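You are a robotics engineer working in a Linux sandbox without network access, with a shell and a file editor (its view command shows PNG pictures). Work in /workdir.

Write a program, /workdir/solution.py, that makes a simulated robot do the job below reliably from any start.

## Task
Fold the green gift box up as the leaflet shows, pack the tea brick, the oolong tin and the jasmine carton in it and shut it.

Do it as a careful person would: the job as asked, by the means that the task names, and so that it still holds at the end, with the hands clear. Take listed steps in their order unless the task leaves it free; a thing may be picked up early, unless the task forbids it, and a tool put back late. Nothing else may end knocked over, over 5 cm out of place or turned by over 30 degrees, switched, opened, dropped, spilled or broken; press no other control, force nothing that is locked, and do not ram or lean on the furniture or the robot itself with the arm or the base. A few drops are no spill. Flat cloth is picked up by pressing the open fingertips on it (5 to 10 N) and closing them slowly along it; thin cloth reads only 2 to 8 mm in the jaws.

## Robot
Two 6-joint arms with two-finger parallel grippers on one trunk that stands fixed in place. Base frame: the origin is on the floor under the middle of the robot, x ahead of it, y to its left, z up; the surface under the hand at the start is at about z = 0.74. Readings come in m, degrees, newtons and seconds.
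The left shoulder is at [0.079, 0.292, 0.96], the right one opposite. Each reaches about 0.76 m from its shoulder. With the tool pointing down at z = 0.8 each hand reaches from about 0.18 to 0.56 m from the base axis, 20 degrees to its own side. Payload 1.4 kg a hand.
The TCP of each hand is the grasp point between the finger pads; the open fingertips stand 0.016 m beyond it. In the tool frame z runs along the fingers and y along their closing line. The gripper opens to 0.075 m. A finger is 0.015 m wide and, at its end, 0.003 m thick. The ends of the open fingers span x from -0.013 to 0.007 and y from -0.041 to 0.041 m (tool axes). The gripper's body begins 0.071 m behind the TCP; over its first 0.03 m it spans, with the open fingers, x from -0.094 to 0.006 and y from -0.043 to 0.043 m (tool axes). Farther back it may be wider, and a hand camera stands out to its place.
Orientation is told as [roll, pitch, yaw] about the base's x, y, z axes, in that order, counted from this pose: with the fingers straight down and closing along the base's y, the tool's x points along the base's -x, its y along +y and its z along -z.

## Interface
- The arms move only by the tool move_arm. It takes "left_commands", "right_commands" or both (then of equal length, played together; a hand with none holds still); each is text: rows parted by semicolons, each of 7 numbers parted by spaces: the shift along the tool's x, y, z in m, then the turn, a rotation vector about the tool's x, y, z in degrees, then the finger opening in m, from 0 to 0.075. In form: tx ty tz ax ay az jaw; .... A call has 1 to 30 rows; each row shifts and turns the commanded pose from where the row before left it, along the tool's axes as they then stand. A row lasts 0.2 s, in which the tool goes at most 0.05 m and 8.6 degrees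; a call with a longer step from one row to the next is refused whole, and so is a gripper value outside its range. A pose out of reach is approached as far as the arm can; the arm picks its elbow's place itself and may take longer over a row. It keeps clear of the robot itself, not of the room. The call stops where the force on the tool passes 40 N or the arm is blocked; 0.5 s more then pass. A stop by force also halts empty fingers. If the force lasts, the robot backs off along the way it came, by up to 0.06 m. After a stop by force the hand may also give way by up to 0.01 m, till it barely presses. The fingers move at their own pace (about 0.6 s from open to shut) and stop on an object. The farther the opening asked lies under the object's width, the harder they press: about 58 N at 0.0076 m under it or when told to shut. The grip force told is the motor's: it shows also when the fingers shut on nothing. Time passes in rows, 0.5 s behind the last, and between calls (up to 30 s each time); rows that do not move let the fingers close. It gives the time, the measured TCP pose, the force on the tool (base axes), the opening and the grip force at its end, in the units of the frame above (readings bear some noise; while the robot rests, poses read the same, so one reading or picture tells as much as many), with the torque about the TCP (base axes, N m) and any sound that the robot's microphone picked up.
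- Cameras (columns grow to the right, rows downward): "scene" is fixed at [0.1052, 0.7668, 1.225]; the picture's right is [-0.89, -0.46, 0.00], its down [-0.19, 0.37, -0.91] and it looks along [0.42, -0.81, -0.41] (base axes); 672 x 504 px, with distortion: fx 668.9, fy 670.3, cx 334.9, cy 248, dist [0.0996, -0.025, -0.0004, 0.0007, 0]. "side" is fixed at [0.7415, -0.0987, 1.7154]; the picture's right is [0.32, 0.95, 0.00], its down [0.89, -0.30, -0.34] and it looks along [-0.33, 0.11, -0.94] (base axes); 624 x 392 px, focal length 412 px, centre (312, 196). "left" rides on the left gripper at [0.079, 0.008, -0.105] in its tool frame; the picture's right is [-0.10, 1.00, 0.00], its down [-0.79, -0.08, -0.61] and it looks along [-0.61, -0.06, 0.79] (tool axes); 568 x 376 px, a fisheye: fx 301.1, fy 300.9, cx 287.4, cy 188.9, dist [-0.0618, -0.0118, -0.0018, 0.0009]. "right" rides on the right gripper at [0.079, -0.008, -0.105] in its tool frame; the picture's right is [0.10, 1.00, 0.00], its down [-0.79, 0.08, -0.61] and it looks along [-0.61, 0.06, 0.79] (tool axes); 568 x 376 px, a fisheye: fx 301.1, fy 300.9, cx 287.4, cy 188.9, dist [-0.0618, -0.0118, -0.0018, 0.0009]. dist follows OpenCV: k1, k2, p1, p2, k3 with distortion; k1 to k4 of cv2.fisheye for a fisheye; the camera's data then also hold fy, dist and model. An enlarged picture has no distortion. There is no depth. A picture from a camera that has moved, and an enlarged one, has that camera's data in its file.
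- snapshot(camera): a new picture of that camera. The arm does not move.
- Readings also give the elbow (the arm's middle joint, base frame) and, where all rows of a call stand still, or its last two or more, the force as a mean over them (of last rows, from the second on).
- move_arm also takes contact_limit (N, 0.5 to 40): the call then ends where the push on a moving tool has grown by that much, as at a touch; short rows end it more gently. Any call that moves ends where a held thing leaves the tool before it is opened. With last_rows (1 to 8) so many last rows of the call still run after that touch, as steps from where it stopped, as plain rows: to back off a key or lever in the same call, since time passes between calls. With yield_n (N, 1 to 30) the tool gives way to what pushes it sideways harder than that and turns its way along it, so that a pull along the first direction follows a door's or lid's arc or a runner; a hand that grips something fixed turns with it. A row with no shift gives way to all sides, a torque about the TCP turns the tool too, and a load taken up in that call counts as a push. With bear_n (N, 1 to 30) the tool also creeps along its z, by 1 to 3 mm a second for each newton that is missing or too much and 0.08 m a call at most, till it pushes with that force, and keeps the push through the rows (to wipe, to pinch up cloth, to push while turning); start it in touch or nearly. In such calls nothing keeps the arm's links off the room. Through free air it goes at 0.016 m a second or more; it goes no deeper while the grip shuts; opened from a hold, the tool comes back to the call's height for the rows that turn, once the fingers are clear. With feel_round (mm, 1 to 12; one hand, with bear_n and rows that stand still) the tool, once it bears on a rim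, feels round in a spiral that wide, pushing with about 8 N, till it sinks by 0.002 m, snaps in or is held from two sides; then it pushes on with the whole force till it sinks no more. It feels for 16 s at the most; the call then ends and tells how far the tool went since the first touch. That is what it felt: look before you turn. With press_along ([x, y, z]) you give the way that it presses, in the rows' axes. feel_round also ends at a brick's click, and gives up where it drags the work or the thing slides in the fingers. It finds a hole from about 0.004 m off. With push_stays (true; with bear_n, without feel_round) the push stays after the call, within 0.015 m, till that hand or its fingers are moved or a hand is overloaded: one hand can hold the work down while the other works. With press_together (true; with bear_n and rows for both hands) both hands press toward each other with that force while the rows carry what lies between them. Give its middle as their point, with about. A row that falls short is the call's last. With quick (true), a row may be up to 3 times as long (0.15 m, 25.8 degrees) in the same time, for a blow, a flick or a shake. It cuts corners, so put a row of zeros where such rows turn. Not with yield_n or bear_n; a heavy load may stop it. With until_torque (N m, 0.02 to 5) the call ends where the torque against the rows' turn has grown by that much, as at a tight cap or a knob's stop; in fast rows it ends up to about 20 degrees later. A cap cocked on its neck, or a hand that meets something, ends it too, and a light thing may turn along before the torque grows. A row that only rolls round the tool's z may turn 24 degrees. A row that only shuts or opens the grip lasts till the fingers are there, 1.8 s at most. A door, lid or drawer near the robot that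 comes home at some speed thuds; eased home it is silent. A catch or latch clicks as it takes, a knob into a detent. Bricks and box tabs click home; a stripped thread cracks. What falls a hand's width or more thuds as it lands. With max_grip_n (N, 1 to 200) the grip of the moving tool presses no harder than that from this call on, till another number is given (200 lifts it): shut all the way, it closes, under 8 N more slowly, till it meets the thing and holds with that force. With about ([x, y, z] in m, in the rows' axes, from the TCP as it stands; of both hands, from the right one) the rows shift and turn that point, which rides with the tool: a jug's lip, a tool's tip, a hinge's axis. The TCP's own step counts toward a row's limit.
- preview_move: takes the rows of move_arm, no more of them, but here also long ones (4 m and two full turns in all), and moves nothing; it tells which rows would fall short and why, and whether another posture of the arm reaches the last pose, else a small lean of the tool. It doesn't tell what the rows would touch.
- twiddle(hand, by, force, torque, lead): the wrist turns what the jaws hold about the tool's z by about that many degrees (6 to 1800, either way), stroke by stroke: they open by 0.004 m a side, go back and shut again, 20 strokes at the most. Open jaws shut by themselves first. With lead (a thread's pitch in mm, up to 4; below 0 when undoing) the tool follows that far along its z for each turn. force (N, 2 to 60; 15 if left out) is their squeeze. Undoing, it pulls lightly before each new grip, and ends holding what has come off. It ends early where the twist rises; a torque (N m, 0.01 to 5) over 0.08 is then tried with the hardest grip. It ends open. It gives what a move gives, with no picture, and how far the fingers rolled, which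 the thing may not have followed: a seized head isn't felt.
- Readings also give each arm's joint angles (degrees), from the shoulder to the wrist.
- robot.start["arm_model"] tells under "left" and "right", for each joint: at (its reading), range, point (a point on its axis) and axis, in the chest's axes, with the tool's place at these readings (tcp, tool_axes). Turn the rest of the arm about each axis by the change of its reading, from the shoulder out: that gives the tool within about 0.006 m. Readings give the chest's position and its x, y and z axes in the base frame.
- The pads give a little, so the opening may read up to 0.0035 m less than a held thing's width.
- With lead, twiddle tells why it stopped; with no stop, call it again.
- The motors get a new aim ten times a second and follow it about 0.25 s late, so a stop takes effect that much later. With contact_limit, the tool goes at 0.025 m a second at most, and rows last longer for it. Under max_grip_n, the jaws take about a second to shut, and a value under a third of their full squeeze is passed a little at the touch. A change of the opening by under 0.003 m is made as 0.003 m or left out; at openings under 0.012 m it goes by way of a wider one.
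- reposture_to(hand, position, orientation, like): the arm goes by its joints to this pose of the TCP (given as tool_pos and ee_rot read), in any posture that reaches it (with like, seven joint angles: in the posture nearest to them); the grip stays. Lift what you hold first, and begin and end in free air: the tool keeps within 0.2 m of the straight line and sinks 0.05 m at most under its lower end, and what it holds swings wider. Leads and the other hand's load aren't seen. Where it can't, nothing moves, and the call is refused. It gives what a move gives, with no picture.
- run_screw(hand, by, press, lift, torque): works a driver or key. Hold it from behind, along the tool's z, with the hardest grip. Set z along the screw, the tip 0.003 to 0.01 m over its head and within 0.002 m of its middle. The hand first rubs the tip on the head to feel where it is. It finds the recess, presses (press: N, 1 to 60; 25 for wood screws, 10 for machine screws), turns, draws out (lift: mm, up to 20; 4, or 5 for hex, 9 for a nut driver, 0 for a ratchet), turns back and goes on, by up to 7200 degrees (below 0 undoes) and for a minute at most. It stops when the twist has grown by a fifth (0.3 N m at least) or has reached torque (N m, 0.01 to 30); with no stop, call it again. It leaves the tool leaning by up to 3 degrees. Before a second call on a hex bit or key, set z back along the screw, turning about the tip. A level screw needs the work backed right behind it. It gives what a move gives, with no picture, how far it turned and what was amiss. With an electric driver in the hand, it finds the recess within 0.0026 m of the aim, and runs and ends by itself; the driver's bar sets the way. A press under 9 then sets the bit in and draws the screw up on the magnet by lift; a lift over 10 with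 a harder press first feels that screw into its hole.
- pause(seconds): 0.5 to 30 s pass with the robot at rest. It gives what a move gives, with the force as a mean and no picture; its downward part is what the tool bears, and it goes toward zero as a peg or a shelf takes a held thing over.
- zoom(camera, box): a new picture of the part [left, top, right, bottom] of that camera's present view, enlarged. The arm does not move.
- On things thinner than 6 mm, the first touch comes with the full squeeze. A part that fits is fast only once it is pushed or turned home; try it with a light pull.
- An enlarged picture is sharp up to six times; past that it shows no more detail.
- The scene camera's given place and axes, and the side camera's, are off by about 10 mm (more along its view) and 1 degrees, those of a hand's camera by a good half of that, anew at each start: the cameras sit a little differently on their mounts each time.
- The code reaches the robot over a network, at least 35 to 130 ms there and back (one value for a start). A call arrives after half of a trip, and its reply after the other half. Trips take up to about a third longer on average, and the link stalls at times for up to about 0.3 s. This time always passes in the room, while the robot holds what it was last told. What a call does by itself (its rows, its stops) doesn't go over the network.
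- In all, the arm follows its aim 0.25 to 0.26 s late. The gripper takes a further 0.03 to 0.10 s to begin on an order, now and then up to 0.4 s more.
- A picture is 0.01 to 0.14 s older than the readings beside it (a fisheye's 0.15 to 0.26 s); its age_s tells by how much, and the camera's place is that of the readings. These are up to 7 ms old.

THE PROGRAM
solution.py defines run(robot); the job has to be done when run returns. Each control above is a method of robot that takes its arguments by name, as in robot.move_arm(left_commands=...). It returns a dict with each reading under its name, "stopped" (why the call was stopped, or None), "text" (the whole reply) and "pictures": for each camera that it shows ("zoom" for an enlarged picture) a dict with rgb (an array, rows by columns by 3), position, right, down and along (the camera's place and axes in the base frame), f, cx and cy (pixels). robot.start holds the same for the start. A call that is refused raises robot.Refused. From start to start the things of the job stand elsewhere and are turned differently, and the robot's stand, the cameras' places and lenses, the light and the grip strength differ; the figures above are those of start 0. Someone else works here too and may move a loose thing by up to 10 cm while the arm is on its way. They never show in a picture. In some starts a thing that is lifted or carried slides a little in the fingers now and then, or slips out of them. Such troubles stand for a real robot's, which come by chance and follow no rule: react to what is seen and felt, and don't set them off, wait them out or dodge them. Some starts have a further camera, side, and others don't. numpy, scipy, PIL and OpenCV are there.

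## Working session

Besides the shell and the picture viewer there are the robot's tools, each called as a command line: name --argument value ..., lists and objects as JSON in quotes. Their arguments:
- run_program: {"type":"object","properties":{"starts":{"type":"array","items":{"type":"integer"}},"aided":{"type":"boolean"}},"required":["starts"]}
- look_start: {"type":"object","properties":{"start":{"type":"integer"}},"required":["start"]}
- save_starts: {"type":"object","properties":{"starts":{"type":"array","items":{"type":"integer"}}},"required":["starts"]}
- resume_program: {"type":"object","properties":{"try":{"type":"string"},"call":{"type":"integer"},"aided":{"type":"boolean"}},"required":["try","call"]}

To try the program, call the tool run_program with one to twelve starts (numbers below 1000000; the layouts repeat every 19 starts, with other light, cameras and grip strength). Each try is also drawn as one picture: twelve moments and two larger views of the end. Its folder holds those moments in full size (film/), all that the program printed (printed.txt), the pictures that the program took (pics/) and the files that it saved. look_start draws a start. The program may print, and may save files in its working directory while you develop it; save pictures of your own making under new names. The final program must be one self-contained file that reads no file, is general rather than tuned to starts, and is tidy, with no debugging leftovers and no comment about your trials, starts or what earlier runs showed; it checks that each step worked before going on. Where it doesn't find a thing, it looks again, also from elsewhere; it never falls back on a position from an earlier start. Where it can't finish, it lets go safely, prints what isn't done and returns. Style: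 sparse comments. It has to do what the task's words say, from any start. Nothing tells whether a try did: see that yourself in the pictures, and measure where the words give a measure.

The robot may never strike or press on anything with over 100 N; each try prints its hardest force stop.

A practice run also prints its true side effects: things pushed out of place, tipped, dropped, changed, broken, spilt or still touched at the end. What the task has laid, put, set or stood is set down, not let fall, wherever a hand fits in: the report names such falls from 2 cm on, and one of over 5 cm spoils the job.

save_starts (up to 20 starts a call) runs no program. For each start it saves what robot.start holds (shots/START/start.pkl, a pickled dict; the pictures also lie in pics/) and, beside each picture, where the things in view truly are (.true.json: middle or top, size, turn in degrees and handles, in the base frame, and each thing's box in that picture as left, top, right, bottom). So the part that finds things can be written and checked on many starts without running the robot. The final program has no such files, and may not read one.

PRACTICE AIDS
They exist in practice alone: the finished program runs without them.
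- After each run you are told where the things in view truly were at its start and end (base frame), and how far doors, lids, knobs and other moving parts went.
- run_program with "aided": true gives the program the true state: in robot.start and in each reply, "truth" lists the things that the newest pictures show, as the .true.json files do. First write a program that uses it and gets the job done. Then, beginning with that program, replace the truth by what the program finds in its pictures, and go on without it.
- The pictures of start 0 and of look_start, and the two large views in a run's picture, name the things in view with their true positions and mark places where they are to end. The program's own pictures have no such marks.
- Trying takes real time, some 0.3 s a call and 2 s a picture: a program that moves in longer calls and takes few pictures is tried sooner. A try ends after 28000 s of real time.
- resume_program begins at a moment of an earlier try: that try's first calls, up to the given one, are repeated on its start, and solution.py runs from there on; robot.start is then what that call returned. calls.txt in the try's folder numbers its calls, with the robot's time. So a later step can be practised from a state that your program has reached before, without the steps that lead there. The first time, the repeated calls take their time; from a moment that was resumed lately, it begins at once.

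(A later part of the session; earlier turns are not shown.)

View /workdir/view/a.png

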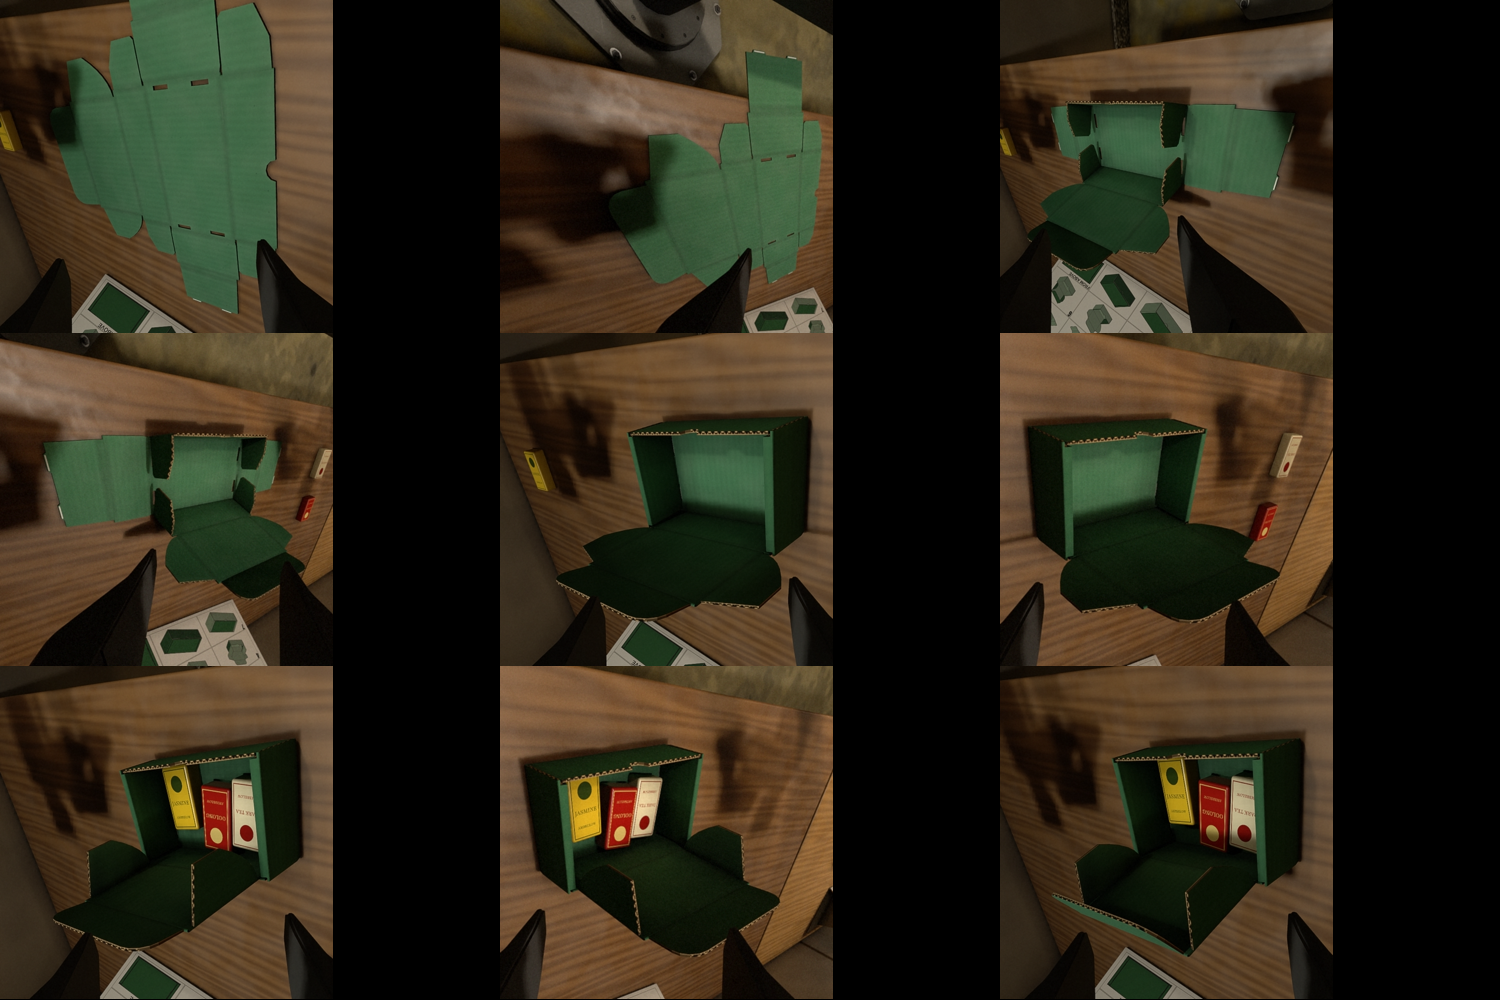

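```bash
cd /workdir/dev; cp s[0-9]*_*.py dbg.py ../bak/; wc -l s[0-9]*_*.py dbg.py; cat mk.sh; cat x10.py; cat dbg.py
```

```text
  175 s10_math.py
  116 s20_box.py
   59 s30_flat.py
  149 s40_rig.py
   78 s50_cal.py
  171 s60_job.py
  271 s70_fold.py
   98 s80_pack.py
  114 s85_lid.py
  161 s90_task.py
  104 dbg.py
 1496 total
#!/bin/bash
# mk.sh FILE [RUN CALL]
cd /workdir/dev; cat s[0-9]*_*.py dbg.py xlib.py $1 > ../solution.py
if [ -n "$2" ]; then python3 - $2 $3 >> ../solution.py <<'P'
import sys,glob,pickle,base64,zlib
L=pickle.load(open(glob.glob("/workdir/runs/"+sys.argv[1]+"*")[0]+'/log.pkl','rb'));n=int(sys.argv[2])
e=[x for x in L['log'] if x['n']==n][0];r={}
for x in L['log']:
    if x['n']<=n: r.update(x['reply'])
r['truth']=list({t['name']:t for x in L['log'] if x['n']<=n for t in x['reply'].get('truth') or []}.values())
print('RESUME=pickle.loads(__import__("zlib").decompress(__import__("base64").b64decode(%r)))'%base64.b64encode(zlib.compress(pickle.dumps(dict(e=e,reply=r,model=L['model'])))).decode())
P
fi
python3 -c "import ast;ast.parse(open('../solution.py').read())"
def main(b):
    for i,step in enumerate(b.steps()):
        if i>=FROM: step()
    print('DONE',b.n);items(b)
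FROM=0
import pickle, time
np.set_printoptions(suppress=True, precision=4, linewidth=200)
CEN={'back wall':(0,.083),'front wall':(0,-.083),'left outer wall':(-.1225,0),'right outer wall':(.1225,0),'left wall top':(-.1548,0),'right wall top':(.1548,0),'left inner wall':(-.1866,0),'right inner wall':(.1866,0),'lid':(0,.1645),'left front ear':(-.1137,-.0817),'right front ear':(.1137,-.0817),'left back ear':(-.1137,.0817),'right back ear':(.1137,.0817)}
TN={'front wall':'front','back wall':'back','lid':'lid','tuck flap':'tuck'}
for w,s in (('left',-1),('right',1)):
    for a,b in (('front ear','front ear'),('back ear','back ear'),('outer wall','outer'),('wall top','top'),('inner wall','inner'),('lid wing','wing')): TN[w+' '+a]=(b,s)
def short(n): return n if isinstance(n,str) else 'LR'[n[1]>0]+{'front ear':'fe','back ear':'be'}.get(n[0],n[0][:3])
def fm(v,k='%.1f'): return ' '.join(k%x for x in np.ravel(v))
TOP=[c for c in (globals().get(n) for n in ('Job','Folder','Packer','Closer','Task')) if c][-1]
KEEP=['tr','fix','angles','items','middle','expect']
class Dbg(TOP):
    def __init__(s,robot):
        s.n=0;s.trace=[];s.log=[];s.tr={};s.live={};s.sides=['side'];super().__init__(robot);s.absorb(robot.start)
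    def absorb(s,r):
        if r.get('truth'):
            s.live={t['name'].replace('green gift box ',''):t for t in r['truth']};s.tr.update(s.live)
    def call(s,control,**a):
        r=super().call(control,**a);s.n+=1;s.absorb(r)
        s.log.append(dict(n=s.n,control=control,args=a,reply={k:v for k,v in r.items() if k!='pictures'},box=s.box.copy(),extra={k:__import__('copy').deepcopy(getattr(s,k)) for k in KEEP if hasattr(s,k)},arms={h:dict(q=x.q,goal=x.goal,target=x.target,offset=x.offset,mount=x.mount,jaw=x.jaw,width=x.width) for h,x in s.arms.items()}))
        x=[l for l in r['text'].split('\n') if l.strip() and not l.startswith(('left_','right_','chest','clock')) and 'joints allow' not in l and 'stops so far' not in l]
        x=[l for l in x if not l.startswith('heard')]+re.findall(r'heard: ([a-z, ]*?)(?=clock|$)',r['text'],re.M)
        x=[l for l in x if 'force on the tool passed' not in l and 'left the tool' not in l or s.carrying]
        if x and 'leant' in x[0]:
            s.leant=getattr(s,'leant',-9);x=x if s.n>s.leant+3 else x[1:];s.leant=s.n
        if x and control=='move_arm': print('#%d'%s.n,*[l[:130] for l in x],end='; ')
        return r
    def play(s,paths,**k):
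        ok=super().play(paths,**k);f=__import__('sys')._getframe(1)
        while f.f_code.co_name in ('go','jaws','settle','<lambda>','sweep','travel'): f=f.f_back
        s.trace.append('#%d %s:%d '%(s.n,f.f_code.co_name,f.f_lineno)+' '.join('%s %s f %s g%.0f'%(h[0],fm(1e3*apply(inv(s.box),s.arms[h].place()),'%.0f'),fm(s.arms[h].push()@s.box[:3,:3],'%.0f'),1e3*s.arms[h].width) for h in paths)+('' if ok else ' STOP')+' | '+s.state())
        return ok
    def cheat(s,tag=''):
        s.call('snapshot',camera='scene');L=s.live
        if 'side' in s.sides: s.call('snapshot',camera='side');s.live={**L,**s.live}
        s.live={**s.tr,**s.live}
        T=s.true_box()
        if not hasattr(s,'fix'): s.fix=s.box[:3,3]-T[:3,3]
        s.box=pose(p=s.fix)@T;s.angles.update(s.true_angles());print(tag,'#%d'%s.n,fm(T[:2,3]*1e3,'%.0f'),'%.0f'%yaw_of(T),s.state())
    def zoomed(s,h):
        if not hasattr(s,'base'): s.base={}
        a=s.arms[h]
        if h not in s.base: pic=Picture(s.call('snapshot',camera=h)['pictures'][h]);s.base[h]=pic,inv(a.chain.fk(a.q))@pic.pose
        pic=s.base[h][0];uv=pic.project(apply(s.box,box_points(s.angles)),a.pose@s.base[h][1]@twist(a.mount));lo=np.maximum(uv.min(0)-14,0);hi=np.minimum(uv.max(0)+14,(pic.w,pic.h))
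        return s.call('zoom',camera=h,box=[float(x) for x in (*lo,*hi)])
    def look(s,expected=None):
        expected=expected or {};s.angles.update(expected);s.expect=dict(expected);s.park();L={}
        for h in (LEFT,RIGHT): s.call('snapshot',camera=h);L.update(s.live);s.zoomed(h)
        s.live={**s.tr,**L};T=s.true_box()
        if not hasattr(s,'fix'): s.fix=s.box[:3,3]-T[:3,3];print('fix',fm(s.fix*1e3))
        s.box=pose(p=s.fix)@T;s.angles.update(s.true_angles());o=fm(T[:2,3]*1e3,'%.0f')+' %.0f'%yaw_of(T);print('#%d'%s.n,*([o] if np.abs(T-getattr(s,'Told',0)).max()>.012 else []),s.changes(),end='; ');s.Told=T if np.abs(T-getattr(s,'Told',0)).max()>.012 else s.Told
    def changes(s):
        if not hasattr(s,'told'): s.told={}
        o=[(n,v) for n,v in s.angles.items() if abs(v-s.told.get(n,0))>2.5];s.told.update(o);return ' '.join('%s=%.0f'%(short(n),v) for n,v in o)
    def withdraw(s):
        e=__import__('sys').exc_info()[1];print('HITCH #%d'%s.n,e,[(f.name,f.lineno) for f in __import__('traceback').extract_tb(e.__traceback__)][2:-1]);super().withdraw()
    def find_items(s):
        s.park()
        for c in (LEFT,RIGHT): s.call('snapshot',camera=c)
        for n in ITEMS:
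            if n not in s.tr: s.call('snapshot',camera='scene')
            s.items[n]=titem(s,n)
    def spot_item(s,hand,name):
        s.call('snapshot',camera=hand);M=titem(s,name);d=np.linalg.norm((M-s.items[name])[:2,3])
        if d>.01: print('MOVED',name,fm((M-s.items[name])[:2,3]*1e3))
        s.items[name]=max((M,M@pose(rot(Z,180))),key=lambda A:A[:3,1]@s.items[name][:3,1]);return d<.03
    def place_blank(s):
        super().place_blank();print('#%d placed'%s.n,fm(s.box[:3,3]*1e3,'%.0f'),'%.1f'%yaw_of(s.box),'fix',fm(s.fix*1e3),'misfit %.1f %.0f'%(np.median(s.calibration.misfit),max(s.calibration.misfit)))
    def true_box(s):
        b=s.tr['green gift box'];return flat_pose(*b['centre'][:2],b['yaw'])
    def true_angles(s): return {TN[n]:t['now'] for n,t in s.tr.items() if n in TN}
    def state(s):
        o='';b=s.live.get('green gift box')
        if b:
            d=apply(inv(s.box),b['centre']+getattr(s,'fix',np.zeros(3)))-[0,0,HALF];y=wrap(b['yaw']-yaw_of(s.box))
            if np.abs(d).max()>0.0015 or abs(y)>1 or b['tilt']>0: o='BOX %s y%.0f t%.0f '%(fm(d*1e3,'%.0f'),y,b['tilt'])
        return o+' '.join('%s=%.0f'%(short(TN[n]),t['now']) for n,t in sorted(s.live.items()) if n in TN and abs(t['now'])>1.5)
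    def show(s,h,tag='',at=TIP):
        print(tag,'#%d'%s.n,h[0],fm(1e3*apply(inv(s.box),s.arms[h].place(at)),'%.0f'),'| f',fm(s.arms[h].push(at)@s.box[:3,:3],'%.0f'),'g%.0f'%(1e3*s.arms[h].width),s.state())
    def peek(s,c,p=(0,0,0.03),w=0.35):
        if not hasattr(s,'cams'): s.cams={}
        cam=s.cams.get(c) or s.call('snapshot',camera=c)['pictures'][c];s.cams[c]=cam
        d=apply(s.box,p)-cam['position'];u=cam['cx']+cam['f']*(d@cam['right'])/(d@cam['along']);v=cam['cy']+cam['f']*(d@cam['down'])/(d@cam['along'])
        H,W=cam['rgb'].shape[:2];w=w*cam['f']/(d@cam['along']);h=w*H/W
        u=np.clip(u,w/2,W-w/2);v=np.clip(v,h/2,H-h/2)
        return s.call('zoom',camera=c,box=[float(x) for x in (u-w/2,v-h/2,u+w/2,v+h/2)])
    def save(s): open('trace.txt','w').write('\n'.join(s.trace)+'\n');pickle.dump(dict(log=s.log,model=s.robot.start.get('arm_model')),open('log.pkl','wb'))
RESUME=None
class Proxy:
    def __init__(s,r,start): s._r=r;s.start=start
    def __getattr__(s,k): return getattr(s._r,k)
def run(robot):
    if RESUME: robot=Proxy(robot,{**RESUME['reply'],**robot.start,'arm_model':RESUME['model'],'chest position':[0,0,0.96]})
    b=Dbg(robot)
    if RESUME:
        b.absorb(RESUME['reply']);b.absorb(robot._r.start);e=RESUME['e'];b.n=e['n'];b.box=e['box'];b.__dict__.update({k:v for k,v in e.get('extra',{}).items() if k!='tr'});b.tr={**e.get('extra',{}).get('tr',{}),**b.tr}
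        for h,a in b.arms.items(): a.__dict__.update({k:v for k,v in e['arms'][h].items() if k not in ('q','width')})
    try: main(b)
    except (GiveUp,Hitch) as e: print('GIVEUP',e,[(f.name,f.lineno) for f in __import__('traceback').extract_tb(e.__traceback__)][1:])
    finally: b.save()
def titem(b,n):
    t=b.tr[n];return flat_pose(*(np.array(t['centre'])+getattr(b,'fix',np.zeros(3)))[:2],t['yaw'])
def items(b):
    for n in ('tea brick','oolong tin','jasmine carton'):
        t=b.tr[n];print(n,fm(t['centre'],'%.3f'),t['yaw'],'tilt',t['tilt'],'in box',fm(1e3*apply(inv(b.true_box()),t['centre']),'%.0f'))
```

```bash
cd /workdir/dev; cat s10_math.py s20_box.py s30_flat.py
```

```text
"""Folds the green gift box from its flat blank, packs the three teas and shuts the lid."""
import re
from contextlib import suppress

import cv2
import numpy as np
from scipy.optimize import least_squares
from scipy.spatial import cKDTree
from scipy.spatial.transform import Rotation

X, Y, Z = np.eye(3)
LEFT, RIGHT = 'left', 'right'
DOWN = np.diag([-1., 1., -1.])
TABLE = 0.74


class GiveUp(Exception):
    """The job cannot be finished."""


class Hitch(Exception):
    """One attempt has gone wrong; the hands must withdraw before the next."""


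def unit(v):
    v = np.asarray(v, float)
    return v / np.linalg.norm(v, axis=-1, keepdims=True)


def spin(axis, rad):
    k = np.array([[0, -axis[2], axis[1]], [axis[2], 0, -axis[0]], [-axis[1], axis[0], 0]])
    return np.eye(3) + np.sin(rad) * k + (1 - np.cos(rad)) * k @ k


def rot(axis, deg):
    return spin(unit(axis), np.radians(deg))


def rotvec(R):
    return Rotation.from_matrix(R).as_rotvec()


def pose(R=np.eye(3), p=(0, 0, 0)):
    M = np.eye(4)
    M[:3, :3], M[:3, 3] = R, p
    return M


def inv(M):
    return pose(M[:3, :3].T, -M[:3, :3].T @ M[:3, 3])


def twist(v):
    angle = np.linalg.norm(v[3:])
    return pose(spin(v[3:] / angle, angle) if angle > 0 else np.eye(3), v[:3])


def untwist(M):
    return np.r_[M[:3, 3], rotvec(M[:3, :3])]


def apply(M, p):
    return np.asarray(p, float) @ M[:3, :3].T + M[:3, 3]


def flat_pose(x, y, yaw, z=TABLE):
    return pose(rot(Z, yaw), (x, y, z))


def yaw_of(M):
    return np.degrees(np.arctan2(M[1, 0], M[0, 0]))


def wrap(deg):
    return (deg + 180) % 360 - 180


def attitude(along, stalk):
    """Tool axes with the fingers pointing `along` and the camera stalk toward `stalk`."""
    z = unit(along)
    x = unit(np.asarray(stalk, float) - z * (z @ stalk))
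    return np.c_[x, np.cross(z, x), z]


class Chain:
    """Kinematics of one arm, as its joints read."""
    MOVING = [0, 1, 3, 4, 5, 6]

    def __init__(self, model, chest):
        k = self.MOVING
        self.rest = np.radians(np.array(model['at'])[k])
        self.limits = np.radians(np.array(model['range'])[k])
        self.points = np.array(model['point'])[k] + chest
        self.axes = unit(np.array(model['axis'])[k])
        self.tool = pose(Rotation.from_matrix(np.array(model['tool_axes']).T).as_matrix(), model['tcp'] + chest)

    def full(self, q):
        R, p, points, axes = np.eye(3), np.zeros(3), [], []
        for point, axis, angle in zip(self.points, self.axes, q - self.rest):
            points.append(R @ point + p)
            axes.append(R @ axis)
            turn = spin(axis, angle)
            p, R = p + R @ (point - turn @ point), R @ turn
        M, points, axes = pose(R, p) @ self.tool, np.array(points), np.array(axes)
        return M, np.r_[np.cross(axes, M[:3, 3] - points).T, axes.T], points

    def fk(self, q):
        return self.full(q)[0]

    def ik(self, M, q, limits=None, lever=0.2):
        """The nearest joints within the limits, and how many metres and radians they miss M by."""
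        low, high = (self.limits if limits is None else limits).T
        for _ in range(40):
            F, J, _ = self.full(q)
            err = np.r_[M[:3, 3] - F[:3, 3], lever * rotvec(M[:3, :3] @ F[:3, :3].T)]
            J[3:] *= lever
            for _ in range(2):
                step = np.linalg.solve(J.T @ J + (1e-5 + 0.1 * err @ err) * np.eye(6), J.T @ err)
                J[:, (q <= low) & (step < 0) | (q >= high) & (step > 0)] = 0
            if np.abs(step).max() < 1e-5:
                break
            q = np.clip(q + step * min(1, 0.4 / np.abs(step).max()), low, high)
        return q, np.linalg.norm(err[:3]), np.linalg.norm(err[3:]) / lever


class Picture:
    """An image with its lens model and the camera's pose in the base frame."""

    def __init__(self, data):
        self.rgb = data['rgb']
        self.h, self.w = self.rgb.shape[:2]
        axes = np.c_[data['right'], data['down'], data['along']]
        self.pose = pose(Rotation.from_matrix(axes).as_matrix(), data['position'])
        self.f = np.array([data['f'], data.get('fy', data['f'])])
        self.c = np.array([data['cx'], data['cy']], float)
        self.k = np.array(data.get('dist', [0] * 5), float)
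        self.fisheye = data.get('model') == 'fisheye'

    def pixels(self, P):
        k = self.k
        if self.fisheye:
            r = np.hypot(P[..., 0], P[..., 1]) + 1e-12
            t = np.minimum(np.arctan2(r, P[..., 2]), 1.5)
            xy = P[..., :2] * (t * np.polyval([*k[3::-1], 1], t * t) / r)[..., None]
        else:
            xy = P[..., :2] / np.maximum(P[..., 2:], 1e-3)
            x, y = xy[..., 0], xy[..., 1]
            r2 = np.minimum(x * x + y * y, 1.)
            skew = np.stack([2 * k[2] * x * y + k[3] * (r2 + 2 * x * x), k[2] * (r2 + 2 * y * y) + 2 * k[3] * x * y], -1)
            xy = xy * np.polyval([k[4], k[1], k[0], 1], r2)[..., None] + skew
        return xy * self.f + self.c

    def project(self, P, camera=None):
        camera = self.pose if camera is None else camera
        return self.pixels((np.asarray(P, float) - camera[:3, 3]) @ camera[:3, :3])

    def rays(self, uv):
        d = (np.asarray(uv, float) - self.c) / self.f
        if self.fisheye:
            r = np.linalg.norm(d, axis=-1) + 1e-12
            t = r
            for _ in range(12):
                t = r / np.polyval([*self.k[3::-1], 1], np.minimum(t, 1.4) ** 2)
            return np.concatenate([d * (np.sin(t) / r)[..., None], np.cos(t)[..., None]], -1)
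        v = np.concatenate([d, np.ones_like(d[..., :1])], -1)
        for _ in range(6):
            v[..., :2] += d - (self.pixels(v) - self.c) / self.f
        return unit(v)


def sample(image, uv, outside=np.nan):
    uv = np.clip(uv, -1e4, 1e4).astype(np.float32) - 0.5
    return cv2.remap(image, uv[..., 0], uv[..., 1], cv2.INTER_LINEAR, borderValue=(outside,) * 4)


# Box frame: origin on the table under the middle of the base, x to the right, y toward the lid.
HALF = 0.0015


def card_panels():
    """name: (parent, point on the crease, crease axis, outline on the flat blank)."""
    def across_x(half):
        return half + [(-x, y) for x, y in half[::-1]]

    def across_y(half):
        return half + [(x, -y) for x, y in half[::-1]]

    front = [(90, -54), (90, -111.5), (10.7, -111.5), (9.3, -106.2), (5.3, -102.2), (0.1, -100.8)]
    tuck = [(77, 216.2), (77, 247), (75.5, 254.7), (71.1, 261.1), (64.7, 265.5), (57, 267)]
    ear = [(90, 57.3), (135.5, 57.3), (139.2, 61), (139.2, 93.5), (114.2, 107.8), (90, 109.3)]
    wing = [(82, 113.9), (90.4, 115.3), (97.8, 118.8), (105.5, 124.5), (114, 133.7), (122.2, 144.6),
            (130.3, 158.4), (130.3, 192), (82, 208.5)]
    cut = {'base': (None, (0, 0), X, across_x([(93, -54), (93, 54)])),
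           'front': ('base', (0, -54), -X, across_x(front)),
           'back': ('base', (0, 54), X, across_x([(90, 54), (90, 112)])),
           'lid': ('back', (0, 112), X, across_x([(82, 112), (82, 216.2)])),
           'tuck': ('lid', (0, 216.2), X, across_x(tuck))}
    sides = {'front ear': ('front', 90, [(x, -y) for x, y in ear]),
             'back ear': ('back', 90, ear),
             'outer': ('base', 93, across_y([(93, 54), (98, 55), (151.3, 55)])),
             'top': ('outer', 151.3, across_y([(151.3, 51.2), (158, 50.9)])),
             'inner': ('top', 158, across_y([(158, 50.9), (213, 48.2)])),
             'wing': ('lid', 82, wing)}
    for name, (parent, crease, outline) in sides.items():
        for side in (-1, 1):
            middle = side * crease, (outline[0][1] + outline[-1][1]) / 2
            cut[name, side] = (parent if parent in cut else (parent, side), middle, -side * Y,
                               [(side * x, y) for x, y in outline])
    panels = {}
    for name, (parent, crease, axis, outline) in cut.items():
        outline = np.array(outline, np.float32) / 1000
        if cv2.contourArea(outline, True) < 0:
            outline = outline[::-1].copy()
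        panels[name] = (parent, np.r_[np.array(crease) / 1000, HALF], axis, outline)
    return panels


PANELS = card_panels()
NAMES = list(PANELS)
SLOTS = [np.array([(84, 16.7), (84, 39.5), (88.7, 39.5), (88.7, 16.7)])[::sx * sy] * (sx, sy) / 1000
         for sx in (1, -1) for sy in (1, -1)]
CENTROID = np.array([0, 0.055, 0])


def panel_frames(angles):
    """For each panel, what takes its points from the flat blank to the box frame."""
    frames = {'base': np.eye(4)}
    for name, (parent, crease, axis, _) in PANELS.items():
        if parent:
            R = rot(axis, angles.get(name, 0.))
            frames[name] = frames[parent] @ pose(R, crease - R @ crease)
    return frames


def edge_samples(step=0.003):
    """Points along all outlines: their panel, the panel across the edge (-1 if cut), place, direction."""
    rows = []
    for i, name in enumerate(NAMES):
        for loop in [PANELS[name][3]] + (SLOTS if name == 'base' else []):
            for a, b in zip(loop, np.roll(loop, -1, 0)):
                count, d = int(round(np.linalg.norm(b - a) / step)), unit(b - a)
                for p in a + np.outer(np.arange(count) + 0.5, b - a) / max(count, 1):
                    beyond = float(p[0] + d[1] * 5e-4), float(p[1] - d[0] * 5e-4)
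                    across = [j for j, other in enumerate(NAMES)
                              if j != i and cv2.pointPolygonTest(PANELS[other][3], beyond, False) > 0]
                    rows.append((i, (across + [-1])[0], *p, HALF, *d, 0))
    rows = np.array(rows)
    return rows[:, 0].astype(int), rows[:, 1].astype(int), rows[:, 2:5], rows[:, 5:8]


EDGE_PANEL, EDGE_ACROSS, EDGE_POINT, EDGE_DIR = edge_samples()


def box_points(angles, step=0.008):
    """Points all over the panels, in the box frame."""
    frames, points = panel_frames(angles), []
    for name, (*_, outline) in PANELS.items():
        low, high = outline.min(0), outline.max(0)
        grid = np.stack(np.meshgrid(*[np.linspace(a, b, int((b - a) / step) + 2) for a, b in zip(low, high)]), -1).reshape(-1, 2)
        grid = grid[[cv2.pointPolygonTest(outline, (float(x), float(y)), True) > -0.003 for x, y in grid]]
        points.append(apply(frames[name], np.c_[grid, np.full(len(grid), HALF)]))
    return np.concatenate(points)


class Crease:
    """A crease in the base frame. Angles count from the unfolded panel, x along the crease."""

    def __init__(self, box, name, angles):
        parent, point, axis, _ = PANELS[name]
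        frame = box @ panel_frames(angles)[parent]
        self.origin, self.up = apply(frame, point), frame[:3, 2]
        axis = frame[:3, :3] @ axis
        self.out, self.ahead = np.cross(self.up, axis), axis * np.sign(axis @ (1, 0, 1))

    def ray(self, angle):
        return np.cos(np.radians(angle)) * self.out + np.sin(np.radians(angle)) * self.up

    def point(self, angle, radius, x=0., outside=0.):
        return self.origin + radius * self.ray(angle) - outside * self.ray(angle + 90) + x * self.ahead

    def angle(self, p):
        return (np.degrees(np.arctan2((p - self.origin) @ self.up, (p - self.origin) @ self.out)) + 90) % 360 - 90

    def radius(self, p):
        return np.linalg.norm(np.cross(p - self.origin, self.ahead))

    def astride(self, angle, pitch=0.):
        """Tool axes with a finger on either face of the panel, the wrist drawn toward the robot by pitch."""
        return attitude(self.ahead * np.tan(np.radians(pitch)) - self.ray(angle), -self.ahead)


def greenness(rgb):
    a = rgb.astype(np.float32)
    return (a[..., 1] - a[..., 0]) / (a[..., 1] + a[..., 0] + 12)


def find_blank(views):
    """Rough pose of the flat blank from (picture, camera pose) pairs, and how well it matches."""
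    cell = 0.005
    xs, ys = np.arange(-0.1, 0.95, cell), np.arange(-0.65, 0.65, cell)
    grid = np.stack([*np.meshgrid(xs, ys, indexing='ij'), np.full((len(xs), len(ys)), TABLE)], -1)
    vote = np.zeros(grid.shape[:2], np.float32)
    for picture, camera in views:
        seen = np.nan_to_num(sample(greenness(picture.rgb), picture.project(grid, camera)))
        vote += np.clip(seen / 0.1, -1, 1)
    vote, best = np.clip(vote, -1, 1), (-1, None)
    for yaw in range(0, 360, 3):
        shape = np.zeros((117, 117), np.uint8)
        for *_, outline in PANELS.values():
            corners = outline @ rot(Z, yaw)[:2, :2].T / cell + 58
            cv2.fillPoly(shape, [np.round(corners[:, ::-1]).astype(np.int32)], 1)
        rim = cv2.dilate(shape, np.ones((11, 11), np.uint8)) - shape
        template = (shape / shape.sum() - rim / rim.sum()).astype(np.float32) / 2
        _, score, _, (j, i) = cv2.minMaxLoc(cv2.matchTemplate(vote, template, cv2.TM_CCORR))
        if score > best[0]:
            best = score, flat_pose(xs[i + 58], ys[j + 58], yaw)
    return best[::-1]


def fit_flat(picture, camera, widths=(25, 16, 10, 6, 4, 3, 3)):
    """Refines the camera's pose in the box frame on the flat blank's outline: pose, information, inliers."""
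    cut = EDGE_ACROSS < 0
    P, D = EDGE_POINT[cut] + HALF * Z, EDGE_DIR[cut]
    smooth = cv2.GaussianBlur(picture.rgb.astype(np.float32), (0, 0), 0.6)
    contrast, green, rows = smooth[..., 1] - smooth[..., 0], greenness(smooth), np.arange(len(P))
    for width in widths:
        uv = picture.project(P, camera)
        normal = unit(picture.project(P + D * 1e-3, camera) - uv + 1e-9) @ [[0, 1], [-1, 0]]
        normal *= np.sign(((picture.project(P + np.cross(D, Z) * 1e-3, camera) - uv) * normal).sum(1))[:, None]
        steps = np.arange(-width - 2, width + 2.1, 0.5)
        line = uv[:, None] + normal[:, None] * steps[:, None]
        profile, hue, steps = np.nan_to_num(sample(contrast, line)), sample(green, line), steps[4:-4]
        drop = profile[:, 3:-5] - profile[:, 5:-3]
        score = np.where((hue[:, :-8] > 0.10) & (hue[:, 8:] < 0.06), drop, 0) * np.exp(-0.5 * (steps / width) ** 2)
        j = np.clip(score.argmax(1), 1, len(steps) - 2)
        a, b, c = drop[rows, j - 1], drop[rows, j], drop[rows, j + 1]
        found = score[rows, j] > 2
        if found.sum() < 20:
            return camera, None, 0
        err = (steps[j] + 0.5 * np.clip(0.5 * (a - c) / np.minimum(a - 2 * b + c, -1e-6), -1, 1))[found]
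        J = np.array([((picture.project(P, camera @ twist(v)) - uv) * normal).sum(1) for v in np.eye(6) * 1e-5])
        J, x = J.T[found] / 1e-5, np.zeros(6)
        for _ in range(6):
            weight = 1 / (1 + ((err - J @ x) / (width / 5)) ** 2) ** 2
            info = J.T @ (J * weight[:, None])
            x = np.linalg.solve(info + np.diag([1e4] * 3 + [4e2] * 3) * width, J.T @ (weight * err))
        camera = camera @ twist(x)
    return camera, info, int((np.abs(err - J @ x) < 1.2).sum())
```

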